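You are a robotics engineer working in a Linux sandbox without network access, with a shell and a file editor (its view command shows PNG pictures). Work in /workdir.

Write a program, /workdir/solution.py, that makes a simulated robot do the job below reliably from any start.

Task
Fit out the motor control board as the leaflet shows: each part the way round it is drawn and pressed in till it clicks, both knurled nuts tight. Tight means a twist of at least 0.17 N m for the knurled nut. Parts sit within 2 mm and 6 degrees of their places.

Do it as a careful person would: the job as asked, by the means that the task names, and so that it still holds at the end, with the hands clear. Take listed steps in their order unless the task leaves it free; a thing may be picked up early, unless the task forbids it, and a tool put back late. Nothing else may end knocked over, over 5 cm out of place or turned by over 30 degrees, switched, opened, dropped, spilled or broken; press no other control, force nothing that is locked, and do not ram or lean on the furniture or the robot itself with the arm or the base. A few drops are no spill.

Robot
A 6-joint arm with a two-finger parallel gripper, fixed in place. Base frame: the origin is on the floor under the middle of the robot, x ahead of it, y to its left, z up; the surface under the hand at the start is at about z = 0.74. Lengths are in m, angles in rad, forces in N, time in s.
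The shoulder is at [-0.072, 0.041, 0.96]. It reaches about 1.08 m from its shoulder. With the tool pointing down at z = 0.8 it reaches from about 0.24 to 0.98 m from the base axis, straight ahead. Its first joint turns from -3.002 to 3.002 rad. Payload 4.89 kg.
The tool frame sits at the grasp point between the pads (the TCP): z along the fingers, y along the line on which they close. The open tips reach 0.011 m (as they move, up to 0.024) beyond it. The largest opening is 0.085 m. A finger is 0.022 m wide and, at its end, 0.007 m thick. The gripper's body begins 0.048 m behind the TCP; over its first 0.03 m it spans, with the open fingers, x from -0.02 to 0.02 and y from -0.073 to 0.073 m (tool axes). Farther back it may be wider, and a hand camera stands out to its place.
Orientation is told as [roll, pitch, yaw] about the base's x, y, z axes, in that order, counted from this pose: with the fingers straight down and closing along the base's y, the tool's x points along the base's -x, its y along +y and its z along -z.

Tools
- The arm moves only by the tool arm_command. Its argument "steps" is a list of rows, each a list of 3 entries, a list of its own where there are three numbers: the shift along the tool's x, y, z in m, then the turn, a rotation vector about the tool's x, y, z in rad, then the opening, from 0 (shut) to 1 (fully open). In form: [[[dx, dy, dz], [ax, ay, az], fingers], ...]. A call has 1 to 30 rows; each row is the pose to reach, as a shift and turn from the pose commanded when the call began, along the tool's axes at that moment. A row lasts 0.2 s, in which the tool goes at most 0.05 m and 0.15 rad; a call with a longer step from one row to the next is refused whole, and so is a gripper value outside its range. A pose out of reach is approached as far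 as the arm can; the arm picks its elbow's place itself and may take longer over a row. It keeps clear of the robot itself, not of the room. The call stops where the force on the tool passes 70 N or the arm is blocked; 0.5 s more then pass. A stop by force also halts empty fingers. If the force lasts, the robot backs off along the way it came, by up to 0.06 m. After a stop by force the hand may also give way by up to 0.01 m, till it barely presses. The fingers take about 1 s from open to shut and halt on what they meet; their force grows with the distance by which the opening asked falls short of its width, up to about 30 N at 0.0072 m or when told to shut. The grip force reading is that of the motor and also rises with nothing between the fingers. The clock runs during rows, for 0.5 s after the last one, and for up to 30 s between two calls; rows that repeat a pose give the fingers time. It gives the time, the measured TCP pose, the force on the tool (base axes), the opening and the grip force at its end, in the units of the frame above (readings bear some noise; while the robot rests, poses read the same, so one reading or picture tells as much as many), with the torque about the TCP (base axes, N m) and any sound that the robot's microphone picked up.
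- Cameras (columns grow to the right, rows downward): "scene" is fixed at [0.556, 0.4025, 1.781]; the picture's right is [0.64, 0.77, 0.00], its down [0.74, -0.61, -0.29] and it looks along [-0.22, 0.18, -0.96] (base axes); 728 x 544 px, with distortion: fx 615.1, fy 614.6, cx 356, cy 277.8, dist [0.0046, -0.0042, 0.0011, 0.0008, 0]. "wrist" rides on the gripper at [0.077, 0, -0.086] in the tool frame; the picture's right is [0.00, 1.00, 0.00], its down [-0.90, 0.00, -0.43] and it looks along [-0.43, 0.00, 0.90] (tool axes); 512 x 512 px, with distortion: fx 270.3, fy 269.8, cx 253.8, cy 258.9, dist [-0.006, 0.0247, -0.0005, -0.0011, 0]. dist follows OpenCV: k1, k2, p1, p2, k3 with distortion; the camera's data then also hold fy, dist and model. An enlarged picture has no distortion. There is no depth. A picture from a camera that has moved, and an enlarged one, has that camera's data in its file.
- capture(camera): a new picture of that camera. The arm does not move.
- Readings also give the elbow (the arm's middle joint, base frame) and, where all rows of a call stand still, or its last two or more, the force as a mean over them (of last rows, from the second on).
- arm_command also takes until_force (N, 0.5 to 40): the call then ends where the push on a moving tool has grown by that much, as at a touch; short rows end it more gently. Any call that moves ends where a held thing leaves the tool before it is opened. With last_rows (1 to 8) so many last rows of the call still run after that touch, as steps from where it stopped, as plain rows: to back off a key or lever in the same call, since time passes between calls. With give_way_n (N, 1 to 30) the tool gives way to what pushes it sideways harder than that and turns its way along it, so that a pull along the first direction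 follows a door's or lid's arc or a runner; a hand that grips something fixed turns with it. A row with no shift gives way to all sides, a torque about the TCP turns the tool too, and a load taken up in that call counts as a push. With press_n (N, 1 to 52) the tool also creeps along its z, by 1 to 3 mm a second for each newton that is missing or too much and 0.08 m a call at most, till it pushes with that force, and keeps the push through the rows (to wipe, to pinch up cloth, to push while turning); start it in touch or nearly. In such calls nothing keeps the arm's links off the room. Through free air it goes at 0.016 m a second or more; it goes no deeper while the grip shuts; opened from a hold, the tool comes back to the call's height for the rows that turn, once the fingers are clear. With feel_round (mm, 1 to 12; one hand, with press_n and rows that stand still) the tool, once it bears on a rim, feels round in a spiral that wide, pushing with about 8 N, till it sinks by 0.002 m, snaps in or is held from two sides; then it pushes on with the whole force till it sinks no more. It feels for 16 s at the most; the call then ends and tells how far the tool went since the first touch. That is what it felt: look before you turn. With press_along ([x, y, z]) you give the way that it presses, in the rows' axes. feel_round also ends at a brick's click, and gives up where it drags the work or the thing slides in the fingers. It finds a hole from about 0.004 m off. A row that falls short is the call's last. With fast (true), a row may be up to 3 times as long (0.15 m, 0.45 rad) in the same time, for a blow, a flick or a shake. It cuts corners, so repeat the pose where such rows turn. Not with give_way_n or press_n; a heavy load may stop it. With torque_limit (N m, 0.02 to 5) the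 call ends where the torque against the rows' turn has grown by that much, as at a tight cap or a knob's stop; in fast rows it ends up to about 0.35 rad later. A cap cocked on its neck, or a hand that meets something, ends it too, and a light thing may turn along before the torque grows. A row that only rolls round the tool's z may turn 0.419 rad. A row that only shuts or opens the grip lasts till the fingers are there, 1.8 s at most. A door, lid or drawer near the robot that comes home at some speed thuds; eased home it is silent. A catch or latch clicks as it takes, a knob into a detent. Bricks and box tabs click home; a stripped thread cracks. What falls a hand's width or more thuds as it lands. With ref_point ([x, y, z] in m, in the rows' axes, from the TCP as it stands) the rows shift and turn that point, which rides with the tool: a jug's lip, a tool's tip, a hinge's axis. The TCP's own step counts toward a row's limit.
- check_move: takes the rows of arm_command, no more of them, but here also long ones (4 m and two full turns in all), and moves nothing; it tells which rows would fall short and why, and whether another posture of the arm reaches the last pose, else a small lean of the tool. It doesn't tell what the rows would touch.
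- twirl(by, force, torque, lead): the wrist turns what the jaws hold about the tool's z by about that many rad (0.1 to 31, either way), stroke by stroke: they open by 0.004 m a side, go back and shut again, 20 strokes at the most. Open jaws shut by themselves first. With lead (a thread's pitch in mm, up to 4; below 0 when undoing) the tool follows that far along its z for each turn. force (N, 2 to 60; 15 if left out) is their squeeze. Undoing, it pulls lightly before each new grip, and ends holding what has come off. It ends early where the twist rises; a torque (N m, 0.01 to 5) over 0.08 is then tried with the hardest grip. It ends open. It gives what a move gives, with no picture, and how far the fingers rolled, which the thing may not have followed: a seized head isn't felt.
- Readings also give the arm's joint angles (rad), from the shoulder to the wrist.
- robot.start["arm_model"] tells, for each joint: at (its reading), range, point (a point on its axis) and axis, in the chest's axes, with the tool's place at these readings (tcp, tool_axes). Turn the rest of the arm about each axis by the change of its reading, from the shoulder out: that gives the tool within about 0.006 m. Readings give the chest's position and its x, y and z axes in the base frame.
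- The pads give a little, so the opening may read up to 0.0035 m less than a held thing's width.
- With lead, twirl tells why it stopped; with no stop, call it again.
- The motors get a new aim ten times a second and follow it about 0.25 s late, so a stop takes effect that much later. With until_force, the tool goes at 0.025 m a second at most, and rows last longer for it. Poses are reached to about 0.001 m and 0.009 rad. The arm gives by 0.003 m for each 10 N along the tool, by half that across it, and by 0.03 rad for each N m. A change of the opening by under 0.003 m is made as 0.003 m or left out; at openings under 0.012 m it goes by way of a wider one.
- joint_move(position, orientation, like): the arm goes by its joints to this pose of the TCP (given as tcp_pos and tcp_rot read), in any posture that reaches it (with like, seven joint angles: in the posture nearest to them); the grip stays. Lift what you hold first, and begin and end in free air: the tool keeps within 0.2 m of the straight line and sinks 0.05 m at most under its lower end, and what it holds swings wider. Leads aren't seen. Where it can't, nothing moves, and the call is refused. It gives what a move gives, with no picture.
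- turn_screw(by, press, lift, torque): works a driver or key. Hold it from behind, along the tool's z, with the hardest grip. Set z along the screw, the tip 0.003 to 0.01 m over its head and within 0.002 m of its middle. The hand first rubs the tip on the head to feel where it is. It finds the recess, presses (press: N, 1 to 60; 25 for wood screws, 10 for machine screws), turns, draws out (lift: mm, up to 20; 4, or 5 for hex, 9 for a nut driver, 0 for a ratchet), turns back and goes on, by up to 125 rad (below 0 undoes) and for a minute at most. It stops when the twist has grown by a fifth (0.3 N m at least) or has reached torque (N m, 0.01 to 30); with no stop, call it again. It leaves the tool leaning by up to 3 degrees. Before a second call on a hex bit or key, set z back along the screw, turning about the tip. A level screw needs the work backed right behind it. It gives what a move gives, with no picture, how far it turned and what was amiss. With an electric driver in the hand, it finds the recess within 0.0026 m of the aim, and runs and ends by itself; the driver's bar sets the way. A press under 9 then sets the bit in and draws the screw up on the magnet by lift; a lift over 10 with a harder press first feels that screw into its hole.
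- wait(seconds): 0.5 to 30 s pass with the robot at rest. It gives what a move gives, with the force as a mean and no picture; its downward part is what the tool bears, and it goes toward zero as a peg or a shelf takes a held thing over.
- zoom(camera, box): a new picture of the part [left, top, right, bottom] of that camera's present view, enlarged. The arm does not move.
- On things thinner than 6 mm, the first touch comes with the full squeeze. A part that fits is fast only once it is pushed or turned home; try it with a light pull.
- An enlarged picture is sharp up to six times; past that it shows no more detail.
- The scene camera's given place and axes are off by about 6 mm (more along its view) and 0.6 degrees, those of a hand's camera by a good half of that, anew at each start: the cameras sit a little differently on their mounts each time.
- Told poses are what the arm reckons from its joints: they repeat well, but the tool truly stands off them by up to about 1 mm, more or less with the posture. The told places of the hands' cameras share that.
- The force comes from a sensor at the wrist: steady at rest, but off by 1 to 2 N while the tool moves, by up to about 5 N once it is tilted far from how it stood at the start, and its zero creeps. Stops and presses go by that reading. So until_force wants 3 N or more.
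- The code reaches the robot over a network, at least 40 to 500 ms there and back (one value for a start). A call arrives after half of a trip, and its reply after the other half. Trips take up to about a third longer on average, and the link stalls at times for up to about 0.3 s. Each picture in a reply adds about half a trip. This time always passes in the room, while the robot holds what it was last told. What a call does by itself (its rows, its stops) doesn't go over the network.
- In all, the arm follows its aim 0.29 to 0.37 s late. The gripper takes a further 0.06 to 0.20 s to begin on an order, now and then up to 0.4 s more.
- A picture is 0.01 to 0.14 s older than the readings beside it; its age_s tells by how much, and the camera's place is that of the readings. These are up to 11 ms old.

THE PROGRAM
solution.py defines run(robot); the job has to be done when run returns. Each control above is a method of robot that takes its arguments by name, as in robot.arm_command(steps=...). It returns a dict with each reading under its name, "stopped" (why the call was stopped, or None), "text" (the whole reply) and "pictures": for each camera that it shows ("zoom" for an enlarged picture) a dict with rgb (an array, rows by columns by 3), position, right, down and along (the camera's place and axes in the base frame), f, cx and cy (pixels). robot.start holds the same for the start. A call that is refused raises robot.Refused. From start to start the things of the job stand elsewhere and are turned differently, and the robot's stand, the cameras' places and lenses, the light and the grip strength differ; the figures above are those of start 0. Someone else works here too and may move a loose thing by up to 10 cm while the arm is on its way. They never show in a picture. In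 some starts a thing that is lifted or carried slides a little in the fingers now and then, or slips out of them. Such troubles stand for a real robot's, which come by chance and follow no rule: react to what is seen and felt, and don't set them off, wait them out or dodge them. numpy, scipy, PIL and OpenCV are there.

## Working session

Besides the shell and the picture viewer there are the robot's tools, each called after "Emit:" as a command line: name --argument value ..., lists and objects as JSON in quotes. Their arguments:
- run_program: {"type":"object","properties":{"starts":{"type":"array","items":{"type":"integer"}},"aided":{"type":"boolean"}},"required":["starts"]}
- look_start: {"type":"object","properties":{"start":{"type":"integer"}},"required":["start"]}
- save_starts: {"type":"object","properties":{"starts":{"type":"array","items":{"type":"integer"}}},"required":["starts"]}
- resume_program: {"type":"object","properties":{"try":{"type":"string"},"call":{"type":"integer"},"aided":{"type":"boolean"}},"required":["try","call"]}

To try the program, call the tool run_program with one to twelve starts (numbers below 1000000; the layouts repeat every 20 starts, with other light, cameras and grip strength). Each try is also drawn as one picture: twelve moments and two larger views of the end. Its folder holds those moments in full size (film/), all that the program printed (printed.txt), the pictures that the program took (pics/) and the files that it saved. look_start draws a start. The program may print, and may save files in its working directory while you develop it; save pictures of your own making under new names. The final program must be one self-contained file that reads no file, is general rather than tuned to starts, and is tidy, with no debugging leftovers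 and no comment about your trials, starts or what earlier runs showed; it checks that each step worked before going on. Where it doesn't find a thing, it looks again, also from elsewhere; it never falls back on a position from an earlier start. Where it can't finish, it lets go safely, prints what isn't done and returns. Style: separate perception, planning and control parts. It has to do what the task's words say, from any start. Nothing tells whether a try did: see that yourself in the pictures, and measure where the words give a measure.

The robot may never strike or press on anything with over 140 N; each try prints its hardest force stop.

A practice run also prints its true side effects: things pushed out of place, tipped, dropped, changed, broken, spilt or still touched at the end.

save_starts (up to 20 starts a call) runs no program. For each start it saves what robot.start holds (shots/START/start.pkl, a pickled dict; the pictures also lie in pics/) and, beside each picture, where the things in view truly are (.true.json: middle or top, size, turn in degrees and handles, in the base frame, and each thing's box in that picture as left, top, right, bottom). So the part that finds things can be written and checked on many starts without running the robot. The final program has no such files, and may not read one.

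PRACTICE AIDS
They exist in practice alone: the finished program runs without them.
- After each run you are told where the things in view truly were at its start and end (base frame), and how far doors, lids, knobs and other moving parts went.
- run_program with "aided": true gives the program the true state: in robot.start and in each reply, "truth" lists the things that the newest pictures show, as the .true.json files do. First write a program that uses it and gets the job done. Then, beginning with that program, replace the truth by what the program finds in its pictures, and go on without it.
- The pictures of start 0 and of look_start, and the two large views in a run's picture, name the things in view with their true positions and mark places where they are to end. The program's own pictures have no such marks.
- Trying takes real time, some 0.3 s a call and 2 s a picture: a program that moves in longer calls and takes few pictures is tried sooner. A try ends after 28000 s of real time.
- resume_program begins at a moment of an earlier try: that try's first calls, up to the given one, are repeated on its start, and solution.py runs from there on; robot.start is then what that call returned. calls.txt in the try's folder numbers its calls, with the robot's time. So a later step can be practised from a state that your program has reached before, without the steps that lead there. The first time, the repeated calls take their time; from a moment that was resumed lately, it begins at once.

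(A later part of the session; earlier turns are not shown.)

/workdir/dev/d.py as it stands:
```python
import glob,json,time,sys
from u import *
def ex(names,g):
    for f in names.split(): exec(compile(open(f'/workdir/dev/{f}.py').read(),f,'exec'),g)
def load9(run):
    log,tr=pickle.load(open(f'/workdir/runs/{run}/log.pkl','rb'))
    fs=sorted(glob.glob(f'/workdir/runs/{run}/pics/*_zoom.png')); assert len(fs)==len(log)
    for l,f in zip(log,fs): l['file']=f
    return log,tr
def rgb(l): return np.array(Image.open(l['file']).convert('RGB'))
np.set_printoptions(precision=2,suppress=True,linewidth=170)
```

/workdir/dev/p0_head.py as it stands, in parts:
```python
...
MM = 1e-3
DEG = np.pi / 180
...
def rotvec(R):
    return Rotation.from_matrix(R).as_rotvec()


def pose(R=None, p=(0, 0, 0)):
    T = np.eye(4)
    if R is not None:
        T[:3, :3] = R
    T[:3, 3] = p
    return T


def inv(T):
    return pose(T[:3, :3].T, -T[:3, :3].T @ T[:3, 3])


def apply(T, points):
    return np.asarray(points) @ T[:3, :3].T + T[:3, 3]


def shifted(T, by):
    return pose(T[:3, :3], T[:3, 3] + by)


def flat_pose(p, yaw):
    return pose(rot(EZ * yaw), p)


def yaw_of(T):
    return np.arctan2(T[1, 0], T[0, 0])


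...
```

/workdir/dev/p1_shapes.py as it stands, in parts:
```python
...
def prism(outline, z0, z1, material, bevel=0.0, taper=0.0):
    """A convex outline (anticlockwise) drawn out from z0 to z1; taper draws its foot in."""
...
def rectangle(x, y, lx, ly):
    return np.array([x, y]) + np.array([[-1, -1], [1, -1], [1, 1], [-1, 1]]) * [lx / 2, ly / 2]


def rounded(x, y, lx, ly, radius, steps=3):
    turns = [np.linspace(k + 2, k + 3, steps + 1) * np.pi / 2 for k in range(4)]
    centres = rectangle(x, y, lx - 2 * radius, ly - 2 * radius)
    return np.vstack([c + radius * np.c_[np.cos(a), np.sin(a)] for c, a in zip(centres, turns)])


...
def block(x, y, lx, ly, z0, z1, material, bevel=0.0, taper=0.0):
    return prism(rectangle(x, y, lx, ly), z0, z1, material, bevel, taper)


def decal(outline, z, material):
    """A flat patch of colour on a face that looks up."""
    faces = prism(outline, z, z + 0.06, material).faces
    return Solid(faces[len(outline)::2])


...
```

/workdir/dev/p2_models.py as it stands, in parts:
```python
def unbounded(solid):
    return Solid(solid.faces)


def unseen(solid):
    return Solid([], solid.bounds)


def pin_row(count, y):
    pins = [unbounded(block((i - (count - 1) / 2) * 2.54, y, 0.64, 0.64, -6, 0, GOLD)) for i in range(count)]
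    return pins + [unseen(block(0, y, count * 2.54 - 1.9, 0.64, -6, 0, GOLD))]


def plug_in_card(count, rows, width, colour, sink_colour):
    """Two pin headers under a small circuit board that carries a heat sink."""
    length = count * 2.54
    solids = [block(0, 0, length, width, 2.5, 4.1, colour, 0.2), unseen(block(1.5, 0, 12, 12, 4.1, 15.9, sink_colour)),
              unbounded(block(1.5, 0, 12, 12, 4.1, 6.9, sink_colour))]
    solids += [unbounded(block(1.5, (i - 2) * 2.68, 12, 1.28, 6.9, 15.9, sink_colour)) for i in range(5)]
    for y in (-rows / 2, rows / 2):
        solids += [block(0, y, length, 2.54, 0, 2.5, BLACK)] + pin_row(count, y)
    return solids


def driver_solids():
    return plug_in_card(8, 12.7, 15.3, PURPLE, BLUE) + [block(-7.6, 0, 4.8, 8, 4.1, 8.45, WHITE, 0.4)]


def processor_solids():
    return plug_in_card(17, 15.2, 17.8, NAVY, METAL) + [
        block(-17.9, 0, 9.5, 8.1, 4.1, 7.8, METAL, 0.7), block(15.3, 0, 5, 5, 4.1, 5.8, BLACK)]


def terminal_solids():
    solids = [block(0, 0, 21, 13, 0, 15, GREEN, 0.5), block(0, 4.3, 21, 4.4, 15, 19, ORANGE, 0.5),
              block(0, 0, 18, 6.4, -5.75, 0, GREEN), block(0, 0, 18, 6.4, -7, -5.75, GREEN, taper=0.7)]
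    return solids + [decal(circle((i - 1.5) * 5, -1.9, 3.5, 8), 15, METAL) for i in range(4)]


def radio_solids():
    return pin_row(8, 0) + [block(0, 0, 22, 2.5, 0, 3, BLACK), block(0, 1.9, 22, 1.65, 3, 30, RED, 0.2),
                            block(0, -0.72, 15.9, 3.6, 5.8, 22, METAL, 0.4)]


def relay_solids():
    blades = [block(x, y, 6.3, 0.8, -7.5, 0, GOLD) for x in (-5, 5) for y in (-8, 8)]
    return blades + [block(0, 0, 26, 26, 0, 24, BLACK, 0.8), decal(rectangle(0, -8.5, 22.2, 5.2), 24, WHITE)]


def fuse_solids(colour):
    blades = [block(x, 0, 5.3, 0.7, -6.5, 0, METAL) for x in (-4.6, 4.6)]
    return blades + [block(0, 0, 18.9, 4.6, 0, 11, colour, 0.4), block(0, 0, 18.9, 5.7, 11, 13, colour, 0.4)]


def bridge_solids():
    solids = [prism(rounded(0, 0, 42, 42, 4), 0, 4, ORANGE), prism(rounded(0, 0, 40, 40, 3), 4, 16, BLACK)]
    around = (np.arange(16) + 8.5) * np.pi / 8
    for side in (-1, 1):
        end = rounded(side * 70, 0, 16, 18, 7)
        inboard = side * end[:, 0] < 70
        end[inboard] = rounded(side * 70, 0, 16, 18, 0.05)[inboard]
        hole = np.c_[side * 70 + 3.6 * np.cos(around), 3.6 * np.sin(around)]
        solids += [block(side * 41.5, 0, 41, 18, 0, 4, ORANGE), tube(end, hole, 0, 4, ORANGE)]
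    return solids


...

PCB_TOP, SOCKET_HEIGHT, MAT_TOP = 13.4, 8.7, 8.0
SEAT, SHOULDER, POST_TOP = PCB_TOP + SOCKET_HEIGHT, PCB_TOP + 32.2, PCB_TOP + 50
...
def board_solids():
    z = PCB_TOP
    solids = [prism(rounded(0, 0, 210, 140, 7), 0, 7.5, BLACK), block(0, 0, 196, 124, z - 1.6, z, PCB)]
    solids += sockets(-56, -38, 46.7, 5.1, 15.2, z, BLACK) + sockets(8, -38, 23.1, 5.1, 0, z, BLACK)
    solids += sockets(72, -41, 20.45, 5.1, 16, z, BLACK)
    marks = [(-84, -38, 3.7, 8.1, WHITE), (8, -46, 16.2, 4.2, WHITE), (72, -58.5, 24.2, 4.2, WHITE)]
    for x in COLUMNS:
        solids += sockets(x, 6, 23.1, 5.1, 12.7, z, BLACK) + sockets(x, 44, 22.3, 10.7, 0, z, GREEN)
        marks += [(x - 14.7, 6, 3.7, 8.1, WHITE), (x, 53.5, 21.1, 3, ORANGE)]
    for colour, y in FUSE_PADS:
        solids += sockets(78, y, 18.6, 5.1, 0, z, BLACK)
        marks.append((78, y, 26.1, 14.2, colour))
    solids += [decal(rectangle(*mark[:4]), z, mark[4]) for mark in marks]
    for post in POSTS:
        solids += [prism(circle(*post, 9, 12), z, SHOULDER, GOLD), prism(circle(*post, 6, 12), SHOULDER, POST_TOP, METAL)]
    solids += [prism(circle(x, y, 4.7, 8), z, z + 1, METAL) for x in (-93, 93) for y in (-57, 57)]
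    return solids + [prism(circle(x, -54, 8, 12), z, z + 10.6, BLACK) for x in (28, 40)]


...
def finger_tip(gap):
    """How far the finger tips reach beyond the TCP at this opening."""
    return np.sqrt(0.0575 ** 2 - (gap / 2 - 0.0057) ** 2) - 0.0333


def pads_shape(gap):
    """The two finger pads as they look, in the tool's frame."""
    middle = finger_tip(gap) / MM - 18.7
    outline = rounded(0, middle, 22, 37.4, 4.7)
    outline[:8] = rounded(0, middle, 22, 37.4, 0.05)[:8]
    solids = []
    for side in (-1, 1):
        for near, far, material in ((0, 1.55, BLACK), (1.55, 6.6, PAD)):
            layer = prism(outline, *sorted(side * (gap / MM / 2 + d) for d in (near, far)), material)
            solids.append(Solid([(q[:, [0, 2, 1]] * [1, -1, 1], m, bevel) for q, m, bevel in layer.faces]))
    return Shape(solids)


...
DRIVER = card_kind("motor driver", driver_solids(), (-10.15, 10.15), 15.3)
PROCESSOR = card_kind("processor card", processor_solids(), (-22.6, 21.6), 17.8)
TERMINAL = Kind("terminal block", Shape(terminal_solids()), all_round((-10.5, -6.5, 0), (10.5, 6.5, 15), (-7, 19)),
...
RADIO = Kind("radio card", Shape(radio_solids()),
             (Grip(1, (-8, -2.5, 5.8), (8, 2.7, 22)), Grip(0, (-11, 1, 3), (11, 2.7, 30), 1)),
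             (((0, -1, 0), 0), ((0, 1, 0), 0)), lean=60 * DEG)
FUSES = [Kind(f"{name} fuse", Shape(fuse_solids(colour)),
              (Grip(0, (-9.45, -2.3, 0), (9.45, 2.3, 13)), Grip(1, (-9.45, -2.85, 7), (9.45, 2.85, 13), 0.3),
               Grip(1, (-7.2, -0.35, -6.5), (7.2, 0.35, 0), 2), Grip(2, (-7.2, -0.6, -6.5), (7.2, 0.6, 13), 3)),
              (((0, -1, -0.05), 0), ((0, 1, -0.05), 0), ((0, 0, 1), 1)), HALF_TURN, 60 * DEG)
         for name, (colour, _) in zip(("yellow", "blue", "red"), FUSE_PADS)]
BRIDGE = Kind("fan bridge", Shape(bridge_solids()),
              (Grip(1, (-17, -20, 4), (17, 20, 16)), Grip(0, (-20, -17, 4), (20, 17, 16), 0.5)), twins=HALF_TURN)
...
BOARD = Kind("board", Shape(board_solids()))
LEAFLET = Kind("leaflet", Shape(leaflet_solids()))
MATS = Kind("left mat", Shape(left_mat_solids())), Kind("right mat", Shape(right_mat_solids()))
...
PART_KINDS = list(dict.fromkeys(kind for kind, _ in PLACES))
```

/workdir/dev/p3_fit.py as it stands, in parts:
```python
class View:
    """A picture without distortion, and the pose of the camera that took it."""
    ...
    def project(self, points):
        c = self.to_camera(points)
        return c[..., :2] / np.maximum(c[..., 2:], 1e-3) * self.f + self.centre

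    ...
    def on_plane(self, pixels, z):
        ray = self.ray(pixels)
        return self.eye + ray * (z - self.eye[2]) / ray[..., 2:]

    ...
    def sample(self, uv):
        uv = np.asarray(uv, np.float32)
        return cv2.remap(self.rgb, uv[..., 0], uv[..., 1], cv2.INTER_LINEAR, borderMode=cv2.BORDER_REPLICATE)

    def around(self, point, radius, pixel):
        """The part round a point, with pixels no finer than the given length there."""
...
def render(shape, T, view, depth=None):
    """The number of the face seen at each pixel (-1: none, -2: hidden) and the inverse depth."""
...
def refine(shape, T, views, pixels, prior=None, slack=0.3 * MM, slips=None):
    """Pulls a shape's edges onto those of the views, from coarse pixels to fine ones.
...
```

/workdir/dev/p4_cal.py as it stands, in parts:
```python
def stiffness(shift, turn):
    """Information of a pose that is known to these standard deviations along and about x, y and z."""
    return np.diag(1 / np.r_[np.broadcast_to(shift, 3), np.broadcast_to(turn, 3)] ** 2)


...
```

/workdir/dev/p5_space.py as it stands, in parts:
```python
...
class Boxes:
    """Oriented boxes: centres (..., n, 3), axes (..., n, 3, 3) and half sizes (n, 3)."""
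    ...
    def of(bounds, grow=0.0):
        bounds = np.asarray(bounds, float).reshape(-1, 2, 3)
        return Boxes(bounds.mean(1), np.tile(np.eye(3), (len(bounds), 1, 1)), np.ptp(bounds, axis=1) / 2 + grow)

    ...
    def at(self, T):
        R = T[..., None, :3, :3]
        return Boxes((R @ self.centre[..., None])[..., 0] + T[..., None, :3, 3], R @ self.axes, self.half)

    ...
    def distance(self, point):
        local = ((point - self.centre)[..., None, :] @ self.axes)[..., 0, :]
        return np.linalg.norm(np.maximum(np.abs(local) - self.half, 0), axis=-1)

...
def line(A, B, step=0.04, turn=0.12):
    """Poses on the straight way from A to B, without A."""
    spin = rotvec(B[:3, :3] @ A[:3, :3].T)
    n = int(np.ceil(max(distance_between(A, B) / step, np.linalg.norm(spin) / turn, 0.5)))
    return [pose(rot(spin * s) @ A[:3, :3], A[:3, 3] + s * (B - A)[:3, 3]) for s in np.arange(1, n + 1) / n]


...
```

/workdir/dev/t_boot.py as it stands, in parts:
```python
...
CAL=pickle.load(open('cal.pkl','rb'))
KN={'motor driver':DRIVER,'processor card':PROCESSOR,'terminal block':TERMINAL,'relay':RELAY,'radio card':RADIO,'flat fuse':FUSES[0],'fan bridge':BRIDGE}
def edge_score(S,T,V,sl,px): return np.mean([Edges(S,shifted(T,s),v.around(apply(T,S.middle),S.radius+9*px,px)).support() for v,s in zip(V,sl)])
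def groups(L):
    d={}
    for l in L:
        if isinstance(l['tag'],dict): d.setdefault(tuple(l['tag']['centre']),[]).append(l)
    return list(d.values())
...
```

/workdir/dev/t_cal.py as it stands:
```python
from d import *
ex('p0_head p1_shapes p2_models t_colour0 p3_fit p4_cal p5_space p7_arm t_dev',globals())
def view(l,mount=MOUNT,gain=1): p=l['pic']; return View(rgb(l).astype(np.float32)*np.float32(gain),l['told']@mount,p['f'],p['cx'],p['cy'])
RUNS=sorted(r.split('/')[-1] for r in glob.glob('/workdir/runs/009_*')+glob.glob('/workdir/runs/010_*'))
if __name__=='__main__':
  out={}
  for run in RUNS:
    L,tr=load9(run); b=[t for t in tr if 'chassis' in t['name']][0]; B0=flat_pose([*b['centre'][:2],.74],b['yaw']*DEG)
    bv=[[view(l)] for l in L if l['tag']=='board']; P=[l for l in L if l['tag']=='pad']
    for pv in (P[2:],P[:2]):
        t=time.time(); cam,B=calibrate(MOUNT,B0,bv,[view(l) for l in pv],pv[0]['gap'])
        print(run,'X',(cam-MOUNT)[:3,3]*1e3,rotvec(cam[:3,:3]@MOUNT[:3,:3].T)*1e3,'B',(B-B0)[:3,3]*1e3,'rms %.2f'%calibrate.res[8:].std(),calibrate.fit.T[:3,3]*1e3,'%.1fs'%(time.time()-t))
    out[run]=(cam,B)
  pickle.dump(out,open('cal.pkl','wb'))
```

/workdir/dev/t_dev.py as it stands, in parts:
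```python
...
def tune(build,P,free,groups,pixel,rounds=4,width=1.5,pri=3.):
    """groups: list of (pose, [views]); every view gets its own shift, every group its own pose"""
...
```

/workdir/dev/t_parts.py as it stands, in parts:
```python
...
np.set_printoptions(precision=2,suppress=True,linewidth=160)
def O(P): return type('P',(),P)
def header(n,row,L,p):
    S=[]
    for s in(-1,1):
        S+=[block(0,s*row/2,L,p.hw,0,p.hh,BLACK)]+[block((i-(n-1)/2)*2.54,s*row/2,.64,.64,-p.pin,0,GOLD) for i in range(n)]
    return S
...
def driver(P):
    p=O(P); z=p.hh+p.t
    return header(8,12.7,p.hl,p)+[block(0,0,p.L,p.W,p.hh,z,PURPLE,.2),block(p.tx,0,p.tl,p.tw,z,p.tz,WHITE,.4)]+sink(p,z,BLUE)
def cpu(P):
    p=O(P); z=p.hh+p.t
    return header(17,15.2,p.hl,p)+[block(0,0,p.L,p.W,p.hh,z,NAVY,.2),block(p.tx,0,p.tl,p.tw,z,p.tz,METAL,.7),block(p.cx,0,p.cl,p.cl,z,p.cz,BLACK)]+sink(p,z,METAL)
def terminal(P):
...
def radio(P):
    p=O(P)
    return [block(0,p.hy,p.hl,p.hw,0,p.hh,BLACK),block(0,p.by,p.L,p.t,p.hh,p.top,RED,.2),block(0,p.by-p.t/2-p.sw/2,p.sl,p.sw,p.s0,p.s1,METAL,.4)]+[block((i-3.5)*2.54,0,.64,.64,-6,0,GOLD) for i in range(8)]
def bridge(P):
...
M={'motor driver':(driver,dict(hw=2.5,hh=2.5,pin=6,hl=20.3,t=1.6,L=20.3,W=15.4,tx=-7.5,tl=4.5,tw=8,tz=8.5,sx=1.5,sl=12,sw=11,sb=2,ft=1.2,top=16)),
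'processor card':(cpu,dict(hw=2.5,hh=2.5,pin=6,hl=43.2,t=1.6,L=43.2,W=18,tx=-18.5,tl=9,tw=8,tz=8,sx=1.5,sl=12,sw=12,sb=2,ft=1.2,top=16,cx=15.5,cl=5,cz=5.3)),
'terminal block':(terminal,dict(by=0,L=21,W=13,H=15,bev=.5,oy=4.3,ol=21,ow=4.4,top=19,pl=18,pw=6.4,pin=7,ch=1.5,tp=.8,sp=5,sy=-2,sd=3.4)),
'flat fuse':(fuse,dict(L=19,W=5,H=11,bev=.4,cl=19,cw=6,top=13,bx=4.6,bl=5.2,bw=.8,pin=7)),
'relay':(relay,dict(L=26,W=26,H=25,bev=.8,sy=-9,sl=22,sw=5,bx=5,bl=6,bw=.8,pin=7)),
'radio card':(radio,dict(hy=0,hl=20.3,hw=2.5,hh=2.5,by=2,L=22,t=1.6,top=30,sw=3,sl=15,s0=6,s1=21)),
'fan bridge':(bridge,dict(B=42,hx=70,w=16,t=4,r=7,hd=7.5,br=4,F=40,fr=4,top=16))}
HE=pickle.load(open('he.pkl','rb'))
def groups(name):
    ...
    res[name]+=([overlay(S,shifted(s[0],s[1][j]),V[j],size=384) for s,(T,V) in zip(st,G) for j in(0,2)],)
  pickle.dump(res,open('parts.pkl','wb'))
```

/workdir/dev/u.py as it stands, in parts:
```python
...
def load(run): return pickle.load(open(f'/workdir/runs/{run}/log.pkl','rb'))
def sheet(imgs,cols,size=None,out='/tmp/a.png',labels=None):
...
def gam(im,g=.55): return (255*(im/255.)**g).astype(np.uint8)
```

```bash
cd /workdir/dev
cat > t_tune.py <<'EOF'
import sys; A=sys.argv[1:]; sys.argv=sys.argv[:1]
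exec(open('/workdir/dev/t_boot.py').read())
BO={**pickle.load(open('boot0.pkl','rb')),**pickle.load(open('boot1.pkl','rb'))}
src=open('t_parts.py').read(); exec(src[src.index('def O(P)'):src.index('HE=pickle')].replace('(i-(n-1)/2)*2.54,s*row/2','(i-(n-1)/2)*p.pp,s*row/2').replace('header(8,12.7','header(8,p.row').replace('header(17,15.2','header(17,p.row').replace('(i-3.5)*2.54,0,.64,.64,-6','(i-3.5)*p.pp,0,.64,.64,-p.pin').replace('t*8,','t*p.row/2,'))
old=pickle.load(open('parts.pkl','rb'))
extra={'motor driver':dict(pp=2.54,row=12.7),'processor card':dict(pp=2.54,row=15.2),'relay':dict(row=16),'radio card':dict(pp=2.54,pin=6,hy=0,by=1.9),'fan bridge':dict(B=42,br=4,fr=3,t=4,top=16,r=7)}
for name in A:
    name=[n for n in M if name in n][0]
    b=M[name][0]; P={**old[name][0],**extra.get(name,{}),'scale':100.}
    def build(P):
        S=b(P)
        for s in S: s.faces=[(q*P['scale']/100,m,v) for q,m,v in s.faces]
        return S
    G=[]; k=3 if 'bridge' in name else 1
    for run in RUNS:
        L,tr=load9(run)
        for g in [g for g in groups(L) if g[0]['tag']['name']==name][:2]:
            t,T,sl,s,e=BO[run,tuple(g[0]['tag']['centre'])]
            if s>.78: G.append((T,[view(l,CAL[run][0]).around(T[:3,3],.035*k,1e-5) for l in g]))
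    print(name,len(G)); P,st=tune(build,P,['scale'],G,.2*MM*k,5,1.5,3)
    G=[(s[0],g[1]) for s,g in zip(st,G)]
    P,st=tune(build,P,[q for q in P if q not in('bev','hx','scale')],G,.15*MM*k,3,1.3,.5)
    print('   scaled',' '.join(f"{a}={v*P['scale']/100:.2f}" for a,v in P.items()),'slip',np.std([s[1] for s in st])*1e3)
EOF
export OMP_NUM_THREADS=1 OPENBLAS_NUM_THREADS=1; time (python3 t_tune.py driver proc term > /tmp/b0 & python3 t_tune.py fuse relay radio bridge > /tmp/b1; wait); grep -v '^[a-zA-Z]*=.* .* .*' /tmp/b0 /tmp/b1 -h
```

```text
motor driver 20
scale=100.32
   scaled hw=2.42 hh=2.42 pin=6.04 hl=20.21 t=1.68 L=20.23 W=15.23 tx=-7.58 tl=4.79 tw=7.98 tz=8.46 sx=1.49 sl=11.99 sw=11.98 sb=2.83 ft=1.31 top=15.89 pp=2.56 row=12.64 scale=100.63 slip 0.2374822240090626
processor card 10
scale=101.21
   scaled hw=2.56 hh=2.49 pin=5.97 hl=43.67 t=1.64 L=43.70 W=17.86 tx=-17.91 tl=9.74 tw=8.41 tz=7.80 sx=1.51 sl=11.99 sw=12.00 sb=2.80 ft=1.31 top=15.94 cx=15.39 cl=4.87 cz=5.93 pp=2.58 row=15.18 scale=102.43 slip 0.35054021935036084
terminal block 20
scale=99.89
   scaled by=0.03 L=20.96 W=12.86 H=15.02 bev=0.50 oy=4.26 ol=20.82 ow=4.30 top=18.97 pl=18.06 pw=6.42 pin=7.00 ch=1.38 tp=0.72 sp=5.00 sy=-1.93 sd=3.68 scale=99.79 slip 0.1636534979229558
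flat fuse 19
scale=99.99
   scaled L=18.95 W=4.32 H=10.97 bev=0.40 cl=18.90 cw=5.46 top=12.93 bx=4.59 bl=5.30 bw=0.45 pin=6.50 scale=99.97 slip 0.23782763084139397
relay 9
scale=99.66
   scaled L=25.90 W=25.75 H=23.80 bev=0.80 sy=-8.47 sl=22.32 sw=5.19 bx=4.99 bl=6.16 bw=0.88 pin=7.38 row=15.95 scale=99.32 slip 0.22057141580510084
radio card 10
scale=99.78(±0.1)
   scaled hy=-0.16 hl=21.85 hw=2.38 hh=3.00 by=1.77 L=21.87 t=1.62 top=29.84 sw=3.65 sl=16.00 s0=5.83 s1=21.83 pp=2.52 pin=5.58 scale=99.57 slip 0.15474817561947352
fan bridge 10
scale=99.62
   scaled B=41.07 hx=69.73 w=18.05 t=4.20 r=7.54 hd=7.18 br=2.71 F=40.21 fr=2.68 top=15.97 scale=99.24 slip 0.2345959659836818
real	0m18.548s
user	0m29.928s
sys	0m1.064s
```

```bash
cd /workdir/dev
cat > t_sc.py <<'EOF'
__name__='x'; exec(open('/workdir/dev/t_cal.py').read())
CAL=pickle.load(open('cal.pkl','rb')); S=BOARD.shape
for run in RUNS:
    L,tr=load9(run); cam,B=CAL[run]; A=np.zeros((3,3)); rows=[];rhs=[];o=[]
    for l in L[:4]:
        v=view(l,cam); f=refine(S,B,[v],np.array([1,.6,.5,.4,.4])*MM,slack=1e-6)
        d=f.T[:3,3]-v.eye; rows.append(np.c_[np.eye(3),-d]); rhs.append(v.eye); o.append(v.camera[:3,:3].T@rotvec(f.T[:3,:3]@B[:3,:3].T))
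    x=np.linalg.lstsq(np.vstack(rows),np.concatenate(rhs),rcond=None)[0]
    print(run,'scale %.2f'%(x[3]*100),'z %.2f'%(x[2]*1e3-740),np.mean(o,0)*1e3)
EOF
python3 t_sc.py
```

```text
009_start0 scale 99.92 z 1.22 [-0.49 -0.17 -0.22]
009_start12 scale 99.71 z 1.29 [ 0.32 -0.38  0.37]
009_start15 scale 99.89 z 1.67 [0.01 0.02 0.01]
009_start16 scale 99.90 z 1.13 [-0.58  0.21  0.06]
009_start19 scale 99.82 z 1.80 [-0.53 -0.    0.04]
009_start2 scale 99.84 z 1.08 [ 0.24 -0.16 -0.22]
009_start4 scale 99.92 z 1.70 [-0.72  0.05  0.08]
009_start5 scale 99.80 z 1.06 [ 0.01 -0.45  0.08]
009_start7 scale 99.90 z 1.10 [ 0.39 -0.59 -0.1 ]
009_start8 scale 99.84 z 0.82 [ 0.21  0.19 -0.06]
```

```bash
cd /workdir/dev
python3 - <<'EOF'
s=open('p2_models.py').read()
s=s.replace('''def pin_row(count, y):
    pins = [unbounded(block((i - (count - 1) / 2) * 2.54, y, 0.64, 0.64, -6, 0, GOLD)) for i in range(count)]
    return pins + [unseen(block(0, y, count * 2.54 - 1.9, 0.64, -6, 0, GOLD))]''','''def pin_row(count, span, y):
    pins = [unbounded(block(x, y, 0.64, 0.64, -6, 0, GOLD)) for x in np.linspace(-span / 2, span / 2, count)]
    return pins + [unseen(block(0, y, span + 0.64, 0.64, -6, 0, GOLD))]''')
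s=s.replace("def plug_in_card(count, rows, width,","def plug_in_card(count, rows, length, width,").replace("    length = count * 2.54\n","")
s=s.replace("[block(0, y, length, 2.54, 0, 2.5, BLACK)] + pin_row(count, y)","[block(0, y, length, 2.5, 0, 2.5, BLACK)] + pin_row(count, length - 2.4, y)")
s=s.replace("plug_in_card(8, 12.7, 15.3,","plug_in_card(8, 12.7, 20.25, 15.25,").replace("plug_in_card(17, 15.2, 17.8,","plug_in_card(17, 15.2, 43.75, 17.9,")
s=s.replace("block(-17.9, 0, 9.5, 8.1, 4.1, 7.8, METAL, 0.7), block(15.3, 0, 5, 5, 4.1, 5.8, BLACK)","block(-17.9, 0, 9.7, 8.4, 4.1, 7.8, METAL, 0.7), block(15.4, 0, 4.9, 4.9, 4.1, 5.9, BLACK)")
s=s.replace("(-22.6, 21.6), 17.8","(-22.75, 21.9), 17.9")
s=s.replace("block(0, 0, 21, 13, 0, 15, GREEN, 0.5), block(0, 4.3, 21, 4.4, 15, 19","block(0, 0, 21, 12.9, 0, 15, GREEN, 0.5), block(0, 4.26, 20.9, 4.35, 15, 19")
s=s.replace("pin_row(8, 0) + [block(0, 0, 22, 2.5, 0, 3, BLACK), block(0, 1.9, 22, 1.65, 3, 30, RED, 0.2),\n                            block(0, -0.72, 15.9, 3.6, 5.8, 22, METAL, 0.4)]","pin_row(8, 17.8, 0) + [block(0, 0, 21.9, 2.4, 0, 3, BLACK), block(0, 1.93, 21.9, 1.62, 3, 29.9, RED, 0.2),\n                                  block(0, -0.7, 16, 3.64, 5.8, 21.9, METAL, 0.4)]")
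s=s.replace("block(0, 0, 26, 26, 0, 24, BLACK, 0.8), decal(rectangle(0, -8.5, 22.2, 5.2), 24, WHITE)","block(0, 0, 25.9, 25.8, 0, 23.8, BLACK, 0.8), decal(rectangle(0, -8.5, 22.3, 5.2), 23.8, WHITE)").replace("6.3, 0.8, -7.5, 0, GOLD","6.2, 0.8, -7.4, 0, GOLD")
s=s.replace("18.9, 4.6, 0, 11, colour","18.9, 4.5, 0, 11, colour").replace("18.9, 5.7, 11, 13, colour","18.9, 5.6, 11, 13, colour")
s=s.replace("prism(rounded(0, 0, 42, 42, 4), 0, 4, ORANGE), prism(rounded(0, 0, 40, 40, 3), 4, 16, BLACK)","prism(rounded(0, 0, 41.4, 41.4, 3), 0, 4, ORANGE), prism(rounded(0, 0, 40.2, 40.2, 2.8), 4, 16, BLACK)").replace("block(side * 41.5, 0, 41, 18","block(side * 41.35, 0, 41.3, 18")
s=s.replace("PCB_TOP, SOCKET_HEIGHT, MAT_TOP = 13.4, 8.7, 8.0","PCB_TOP, SOCKET_HEIGHT, MAT_TOP = 14.0, 8.7, 8.0").replace("rounded(0, 0, 210, 140, 7), 0, 7.5, BLACK","rounded(0, 0, 210, 140, 7), 0, 8, BLACK")
s=s.replace("middle = finger_tip(gap) / MM - 18.7","middle = finger_tip(gap) / MM - 18.2")
open('p2_models.py','w').write(s)
EOF
python3 t_cal.py | awk 'NR%2==1' | cut -c1-120
cat > t_lab.py <<'EOF'
import sys; sys.argv=sys.argv[:1]
exec(open('/workdir/dev/t_boot.py').read())
BO={**pickle.load(open('boot0.pkl','rb')),**pickle.load(open('boot1.pkl','rb'))}
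rng=np.random.default_rng(0); data={}; poses={}
def take(run,K,T,v,n,tag,k=3):
    ids,_=render(K.shape,T,v); m=np.where(ids>=0,K.shape.material[ids],-1)
    for a in np.unique(m[m>=0]):
        e=ndimage.binary_erosion(m==a,np.ones((k,k))); c=v.rgb[e]
        if len(c): data.setdefault((run,K.name,a,tag),[]).append(c[rng.integers(len(c),size=max(1,int(n*len(c)/(m>=0).sum()) if tag=='part' else min(n,len(c))))])
for run in RUNS:
    L,tr=load9(run); cam,B=CAL[run]
    for g in groups(L):
        t,T,sl,s,e=BO[run,tuple(g[0]['tag']['centre'])]; K=KN[t['name']]; k=3 if K is BRIDGE else 1
        if s<.78: print('bad',run,t); continue
        V=[view(l,cam) for l in g]; f=refine(K.shape,T,V,np.array([.4,.25,.15,.15])*MM*k,slack=.5*MM)
        if K is FUSES[0]:
            c=V[0].sample(V[0].project(apply(f.T,[[[0,0,.006]]])))[0,0]; K=FUSES[1] if c[2]>c[0] else FUSES[0] if c[1]>.6*c[0] else FUSES[2]
        poses[run,tuple(t['centre'])]=(K.name,f.T)
        for v,s in zip(V,f.slips): take(run,K,shifted(f.T,s),v.around(apply(f.T,K.shape.middle),K.shape.radius,.2*MM*k),600,'part')
        if K is RADIO: A=flat_pose([*f.T[:2,3],B[2,3]],yaw_of(f.T))@pose(p=[-.055,-.067,0])
    for l in L[:4]:
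        v=view(l,cam); f=refine(BOARD.shape,B,[v],np.array([.6,.4])*MM); take(run,BOARD,f.T,v,300,'fix')
    W=[view(l,cam) for l in L if l['tag']=='wide']; mats=[]
    for K,T,V in((MATS[0],A,W[:4]),(MATS[1],A@pose(p=[.49,0,0]),W[4:])):
        V=[View(v.rgb[:300],v.camera,v.f,*v.centre) for v in V]
        f=refine(K.shape,T,V,np.array([6,6,4,4,3,2,1.5,1.2,1])*MM,(T,stiffness([.1,.1,.001],[.002,.002,1]))); mats.append(f.T)
        e=inv(A)@f.T; print(run,K.name,e[:3,3]*1e3,'%.1f'%(yaw_of(e)/DEG),'%.2f'%edge_score(K.shape,f.T,V,f.slips,1.2*MM))
    poses[run]=mats
    for l in L:
        if isinstance(l['tag'],dict):
            v=view(l,cam).around(l['tag']['centre'],.04,.4*MM); uv=rng.uniform(3,v.size-4,(1,150,2)); c=v.sample(uv)[0]
            P=v.on_plane(uv[0],.748); near=np.min([np.linalg.norm(P-t['centre'],axis=1)-.6*max(t['size'])-.012 for t in tr],0)>0
            ins=[np.max(np.abs(apply(inv(T),P))[:,:2]-[.12,.11],1) for T in mats]; d=np.min(ins,0); loc=apply(inv(A),P)
            data.setdefault((run,'table',WOOD,'bg'),[]).append(c[near&(d>.008)&(loc[:,1]<.12)&(loc[:,0]>-.14)])
            for K,T in zip(MATS,mats): near&=Boxes.of(K.shape.boxes[1:]).at(T).distance(P[:,None]).min(1)>.008
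            data.setdefault((run,'table',MAT,'bg'),[]).append(c[near&(d<-.016)])
            v.blockers=[(k.shape,T) for key,(n,T) in ((a,b) for a,b in poses.items() if a[0]==run) for k in PART_KINDS if k.name==n]
            for K,T in zip(MATS,mats):
                ids,_=render(K.shape,T,v); e=ndimage.binary_erosion((ids>=0)&(K.shape.material[ids]==WHITE),np.ones((3,3))); c=v.rgb[e]
                if len(c): data.setdefault((run,'holder',WHITE,'bg'),[]).append(c[rng.integers(len(c),size=len(c)//30)])
data={k:np.concatenate(v) for k,v in data.items()}
pickle.dump((data,poses),open('lab.pkl','wb'))
for run in RUNS: print(run,*[np.percentile(data[run,'table',m,'bg'],[10,50,90],axis=0).round().astype(int).tolist() for m in(MAT,WOOD)])
EOF
python3 t_lab.py
```

```text
009_start0 X [ 0.57 -1.17 -0.14] [-3.32 -3.48  3.58] B [-0.75 -0.25  0.09] rms 0.77 [-0.01  0.   -0.02] 0.7s
009_start12 X [0.2  3.61 2.47] [ 4.1  -6.33 -5.53] B [-0.39  0.55 -0.09] rms 0.66 [-0.   -0.01 -0.04] 0.7s
009_start15 X [ 1.7   3.33 -0.99] [4.46 5.59 0.38] B [-0.42 -1.55  0.65] rms 0.39 [-0.   -0.   -0.02] 0.7s
009_start16 X [-0.01  0.09  3.95] [2.17 1.67 0.58] B [-0.3   0.54  0.2 ] rms 0.81 [-0.01 -0.01 -0.02] 0.7s
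009_start19 X [-1.33  1.61  4.57] [-3.21 -3.07  1.96] B [ 0.74 -1.06  0.8 ] rms 0.83 [-0.01  0.   -0.02] 0.7s
009_start2 X [-3.3  -0.08  6.42] [-2.61  0.93 -1.02] B [-0.43 -0.42 -0.18] rms 0.40 [ 0.02 -0.   -0.01] 0.7s
009_start4 X [-0.74  1.52  3.96] [-3.74 -1.03 -2.8 ] B [ 0.91 -0.86  0.78] rms 1.02 [ 0.    0.02 -0.01] 0.7s
009_start5 X [-3.12  0.94  6.46] [-6.36  0.26  2.3 ] B [-1.01 -1.3  -0.16] rms 0.59 [-0.01 -0.   -0.03] 0.7s
009_start7 X [-1.96  0.76 -2.2 ] [-8.81 -1.74 -0.07] B [-0.2  -0.89  0.08] rms 0.70 [ 0.    0.   -0.01] 0.7s
009_start8 X [0.8  1.83 3.69] [-0.98  2.27  1.07] B [-0.4  -0.59 -0.28] rms 0.40 [ 0.01  0.02 -0.02] 0.6s
009_start0 left mat [-1.05  1.15 -0.85] -0.0 0.85
009_start0 right mat [489.29   0.16  -0.75] -0.0 0.92
009_start12 left mat [-0.6   1.21 -1.18] -0.0 0.86
009_start12 right mat [488.92   0.62  -1.28] 0.0 0.93
009_start15 left mat [-0.38  0.66 -0.86] 0.1 0.85
009_start15 right mat [489.82 -46.    -0.9 ] -5.1 0.94
009_start16 left mat [-0.46  1.7  -0.77] -0.1 0.84
009_start16 right mat [489.71   1.08  -1.22] 0.0 0.81
009_start19 left mat [-0.72  1.1  -1.11] -0.1 0.85
009_start19 right mat [488.95  -2.02  -0.96] -0.5 0.91
009_start2 left mat [ 0.17  0.91 -0.67] -0.0 0.85
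009_start2 right mat [490.27   0.75  -0.99] 0.0 0.88
bad 009_start4 {'name': 'relay', 'centre': [0.861, 0.107, 0.761], 'size': [0.026, 0.026, 0.032], 'yaw': 54.0, 'tilt': 90, 'foot_top_z': [0.748, 0.774]}
009_start4 left mat [-1.15  0.18 -0.21] 0.0 0.84
009_start4 right mat [489.09   0.33  -0.91] 0.0 0.83
009_start5 left mat [-1.14  0.55 -0.71] 0.1 0.84
009_start5 right mat [489.03   1.94  -1.18] 0.1 0.79
009_start7 left mat [-0.52  1.   -0.81] 0.1 0.84
009_start7 right mat [466.11  -1.57  -1.47] -0.3 0.36
bad 009_start8 {'name': 'flat fuse', 'centre': [0.981, 0.261, 0.742], 'size': [0.019, 0.006, 0.02], 'yaw': 59.0, 'tilt': 87, 'foot_top_z': [0.739, 0.746]}
009_start8 left mat [ 1.27  0.74 -0.88] 0.1 0.85
009_start8 right mat [492.57  -0.17  -1.02] -0.4 0.86
009_start0 [[90, 105, 97], [105, 122, 112], [123, 141, 129]] [[140, 125, 100], [168, 149, 121], [193, 171, 142]]
009_start12 [[80, 95, 87], [99, 117, 107], [113, 134, 122]] [[127, 112, 88], [149, 133, 105], [170, 153, 124]]
009_start15 [[100, 110, 93], [131, 141, 118], [153, 161, 135]] [[150, 126, 92], [181, 150, 111], [217, 181, 136]]
009_start16 [[86, 101, 94], [101, 118, 109], [119, 137, 125]] [[133, 118, 94], [163, 145, 116], [195, 173, 142]]
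009_start19 [[95, 115, 103], [125, 148, 132], [142, 166, 149]] [[144, 131, 101], [175, 158, 124], [199, 182, 145]]
009_start2 [[120, 140, 133], [150, 168, 161], [171, 193, 184]] [[179, 157, 132], [216, 191, 161], [245, 220, 186]]
009_start4 [[110, 125, 117], [140, 156, 143], [168, 184, 169]] [[170, 144, 118], [201, 173, 141], [248, 210, 173]]
009_start5 [[90, 112, 104], [110, 136, 125], [128, 156, 145]] [[148, 136, 108], [162, 151, 123], [195, 181, 148]]
009_start7 [[85, 99, 93], [107, 123, 114], [127, 143, 131]] [[138, 121, 99], [168, 147, 119], [190, 165, 136]]
009_start8 [[92, 101, 87], [121, 132, 111], [142, 155, 131]] [[152, 128, 93], [177, 150, 111], [205, 173, 131]]
```

```bash
cd /workdir/dev
cat > t_col.py <<'EOF'
from d import *
ex('p0_head p1_shapes',globals())
data,poses=pickle.load(open('lab.pkl','rb'))
names='WOOD MAT WHITE BLACK GREEN ORANGE PURPLE BLUE NAVY RED YELLOW GOLD METAL PCB CLOTH PAD SKY CARD'.split()
gain={r:np.array([110,128,117])/np.median(v,0) for (r,k,m,t),v in data.items() if k=='table' and m==MAT}
D={}
for (r,k,m,t),v in data.items(): D.setdefault((m,'board' if k=='board' else 'holder' if k=='holder' else 'part'),[]).append(v*gain[r])
D={k:np.concatenate(v) for k,v in D.items()}
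if __name__=='__main__':
  im=[];lab=[]
  for (m,t),c in sorted(D.items()):
    c=c[np.random.permutation(len(c))[:4000]]; l=np.log(c+12); a=np.full((220,440,3),60,np.uint8)
    x=l[:,0]-l[:,1]; y=l[:,2]-l[:,1]; 
    cv2.line(a,(90,0),(90,220),(90,90,90)); cv2.line(a,(0,110),(220,110),(90,90,90)); cv2.line(a,(220,0),(220,220),(255,255,255))
    a[np.clip(110-y*65,0,219).astype(int),np.clip(90+x*65,0,219).astype(int)]=gam(np.clip(c,0,255))
    a[np.clip(219-(l.mean(1)-2.6)*65,0,219).astype(int),np.clip(225+np.hypot(x,y)*100,0,439).astype(int)]=gam(np.clip(c,0,255))
    im.append(a); lab.append(f'{names[m]} {t} {len(D[m,t])} {np.median(c,0).round()}')
  sheet(im,4,labels=lab)
EOF
python3 t_col.py
```

```text
(no output)
```

View /tmp/a.png

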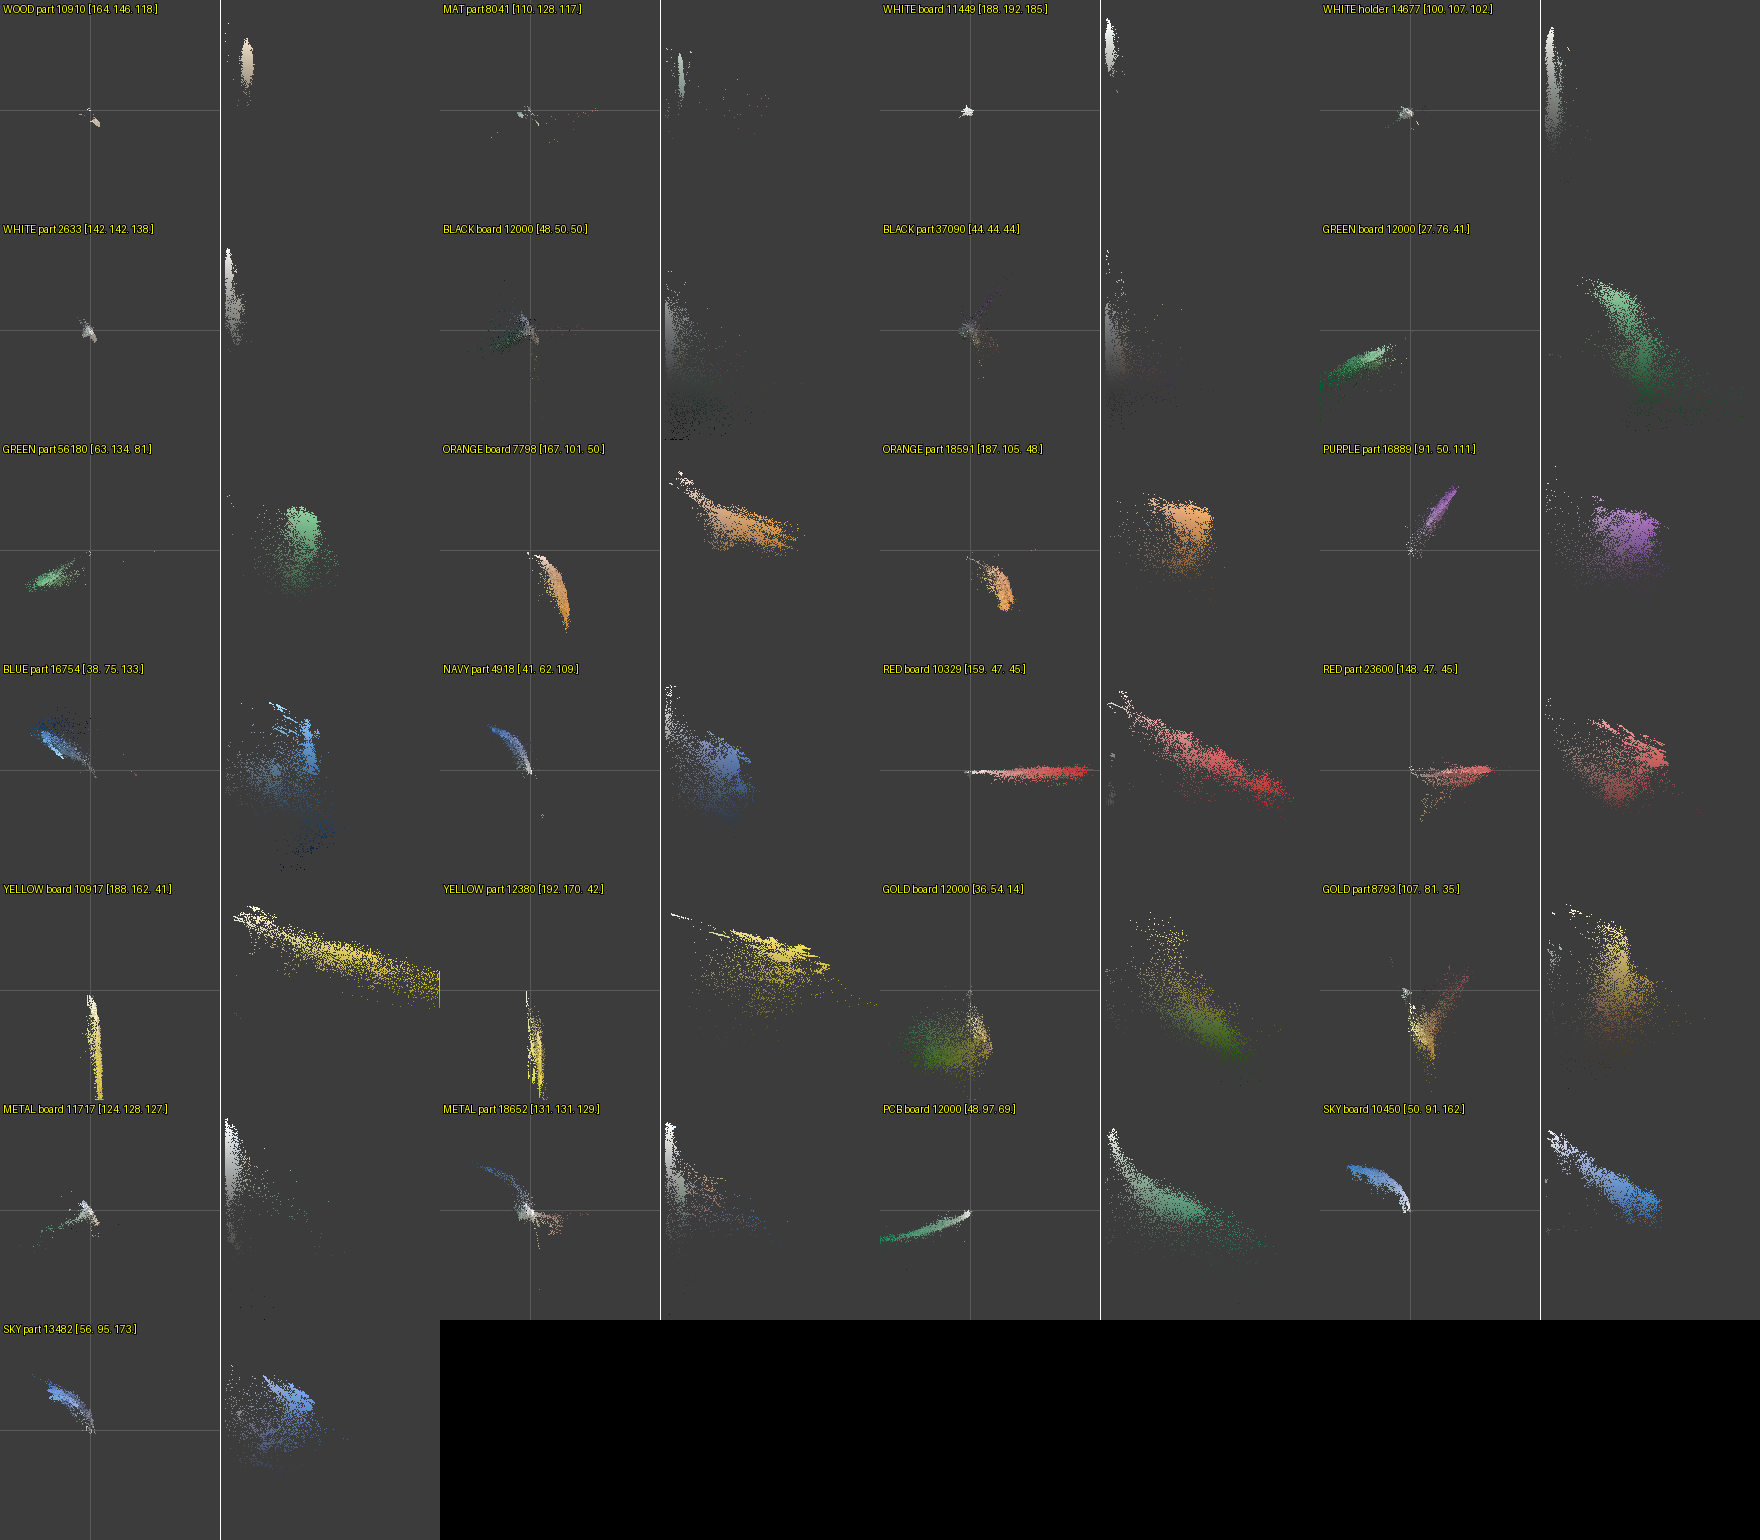

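```bash
cd /workdir/dev
cat > t_pal.py <<'EOF'
import sys; sys.argv=sys.argv[:1]
exec(open('/workdir/dev/t_boot.py').read())
exec(open('/workdir/dev/t_col.py').read().split("ex('p0_head p1_shapes',globals())")[1])
rng=np.random.default_rng(0); X={CARD:[],CLOTH:[],PAD:[],'padblack':[]}
for run in RUNS:
    L,tr=load9(run); cam,B=CAL[run]; A=poses[run][0]
    for l in L:
        if l['tag']=='wide':
            v=view(l,cam,gain[run]); v=View(v.rgb[:295],v.camera,v.f,*v.centre)
            ids,_=render(LEAFLET.shape,A@pose(p=[.2575,.143,0]),v); e=ndimage.binary_erosion(ids>=0,np.ones((15,15))); c=v.rgb[e]
            c=c[np.ptp(np.log(c+12),axis=1)<.12]; c=c[c.mean(1)>70]
            if len(c): X[CARD].append(c[rng.integers(len(c),size=len(c)//100)])
            P=apply(inv(A),v.on_plane(np.stack(np.meshgrid(np.arange(512),np.arange(295)),-1),.76)); lg=np.log(v.rgb+12)
            e=ndimage.binary_opening((P[...,0]<-.16)&(lg[...,1]-lg[...,0]>.4)&(np.abs(lg[...,2]-lg[...,1])<.2),np.ones((9,9))); c=v.rgb[e]
            if len(c): X[CLOTH].append(c[rng.integers(len(c),size=len(c)//50)])
        if l['tag']=='pad':
            v=view(l,cam,gain[run]); S=pads_shape(l['gap']); ids,_=render(S,l['told'],v)
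            for m,k in((PAD,PAD),(BLACK,'padblack')):
                c=v.rgb[ndimage.binary_erosion((ids>=0)&(S.material[ids]==m),np.ones((5,5)))]; X[k].append(c[rng.integers(len(c),size=100)])
for k in X: X[k]=np.concatenate(X[k]); print(k,len(X[k]),np.percentile(X[k],[5,50,95],axis=0).round().tolist())
def draw(c,n): return c[rng.integers(len(c),size=n)]
from scipy.cluster.vq import kmeans2
pal={}
for m,name in enumerate(names):
    sets=[v for (a,t),v in D.items() if a==m]
    if m==GOLD: sets=[D[GOLD,'part']]*3+[D[GOLD,'board']]
    if m==GREEN: sets=[D[GREEN,'part']]*2+[D[GREEN,'board']]
    if m in(RED,YELLOW,ORANGE,SKY): sets=[D[m,'part']]*2+[D[m,'board']]
    if m in X: sets=[X[m]]
    c=np.concatenate([draw(s,3000) for s in sets]); l=np.log(np.maximum(c,0)+12)
    if m in(WOOD,MAT):
        ch=l-l[:,1:2]; ok=np.abs(ch-np.median(ch,0)).max(1)<.08; c,l=c[ok],l[ok]
    F=np.c_[np.arcsinh((l[:,0]-l[:,1])/.25),np.arcsinh((l[:,2]-l[:,1])/.25),l.mean(1)*.9]
    k={WOOD:3,MAT:3,CARD:2,CLOTH:3,PAD:3,WHITE:4,BLACK:5,METAL:6}.get(m,6)
    best=min((kmeans2(F,k,minit='++',seed=s) for s in range(5)),key=lambda r:((F-r[0][r[1]])**2).sum())
    a=sorted(((np.exp(l[best[1]==i].mean(0))-12).round().astype(int).tolist(),round(float(np.mean(best[1]==i)),2)) for i in range(k))
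    print(name,a); pal[m]=a
pickle.dump((pal,X),open('pal.pkl','wb'))
EOF
python3 t_pal.py
```

```text
17 2161 [[78.0, 80.0, 78.0], [165.0, 168.0, 162.0], [187.0, 188.0, 183.0]]
14 6625 [[18.0, 50.0, 50.0], [41.0, 96.0, 96.0], [59.0, 118.0, 121.0]]
15 4000 [[20.0, 20.0, 19.0], [56.0, 59.0, 54.0], [114.0, 117.0, 118.0]]
padblack 4000 [[22.0, 23.0, 20.0], [45.0, 45.0, 41.0], [67.0, 65.0, 66.0]]
WOOD [([136, 123, 99], 0.27), ([161, 142, 112], 0.33), ([182, 164, 134], 0.4)]
MAT [([89, 106, 97], 0.26), ([108, 126, 116], 0.41), ([125, 144, 131], 0.34)]
WHITE [([55, 59, 55], 0.14), ([91, 93, 87], 0.17), ([149, 150, 144], 0.3), ([204, 205, 198], 0.39)]
BLACK [([10, 19, 15], 0.09), ([23, 16, 26], 0.02), ([24, 25, 26], 0.21), ([40, 35, 29], 0.14), ([58, 59, 60], 0.54)]
GREEN [([7, 39, 15], 0.07), ([21, 58, 31], 0.15), ([41, 66, 42], 0.04), ([42, 97, 56], 0.18), ([67, 145, 86], 0.39), ([76, 141, 91], 0.16)]
ORANGE [([96, 55, 27], 0.08), ([152, 83, 30], 0.17), ([160, 108, 72], 0.12), ([180, 107, 58], 0.27), ([193, 164, 141], 0.03), ([198, 110, 48], 0.33)]
PURPLE [([48, 33, 55], 0.05), ([59, 31, 73], 0.2), ([93, 46, 117], 0.29), ([99, 66, 117], 0.18), ([106, 98, 106], 0.02), ([109, 62, 132], 0.26)]
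BLUE [([7, 21, 46], 0.09), ([33, 53, 76], 0.24), ([35, 80, 141], 0.42), ([48, 55, 67], 0.06), ([71, 139, 212], 0.18), ([99, 46, 45], 0.0)]
NAVY [([19, 37, 76], 0.11), ([22, 33, 57], 0.12), ([35, 42, 54], 0.05), ([42, 65, 119], 0.47), ([63, 76, 114], 0.16), ([132, 134, 134], 0.1)]
RED [([83, 35, 31], 0.22), ([102, 97, 92], 0.05), ([103, 68, 50], 0.05), ([146, 24, 22], 0.09), ([163, 49, 49], 0.44), ([179, 86, 83], 0.15)]
YELLOW [([99, 86, 27], 0.09), ([162, 137, 11], 0.14), ([189, 174, 91], 0.12), ([193, 165, 43], 0.48), ([197, 191, 57], 0.13), ([214, 214, 176], 0.04)]
GOLD [([26, 48, 11], 0.16), ([55, 53, 18], 0.09), ([59, 26, 25], 0.05), ([80, 56, 22], 0.31), ([100, 105, 96], 0.04), ([147, 120, 55], 0.35)]
METAL [([34, 53, 89], 0.02), ([40, 40, 37], 0.06), ([79, 95, 85], 0.11), ([111, 83, 66], 0.04), ([111, 114, 114], 0.38), ([182, 184, 182], 0.4)]
PCB [([14, 65, 39], 0.08), ([38, 93, 63], 0.3), ([48, 89, 65], 0.25), ([68, 100, 79], 0.21), ([96, 115, 99], 0.08), ([173, 184, 169], 0.08)]
CLOTH [([16, 45, 45], 0.1), ([40, 94, 95], 0.74), ([54, 102, 104], 0.17)]
PAD [([28, 28, 27], 0.35), ([62, 62, 57], 0.38), ([86, 88, 88], 0.27)]
SKY [([32, 73, 142], 0.17), ([36, 48, 79], 0.09), ([55, 97, 175], 0.49), ([57, 58, 74], 0.04), ([87, 115, 179], 0.15), ([155, 163, 183], 0.06)]
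CARD [([91, 93, 90], 0.22), ([168, 170, 165], 0.78)]
```

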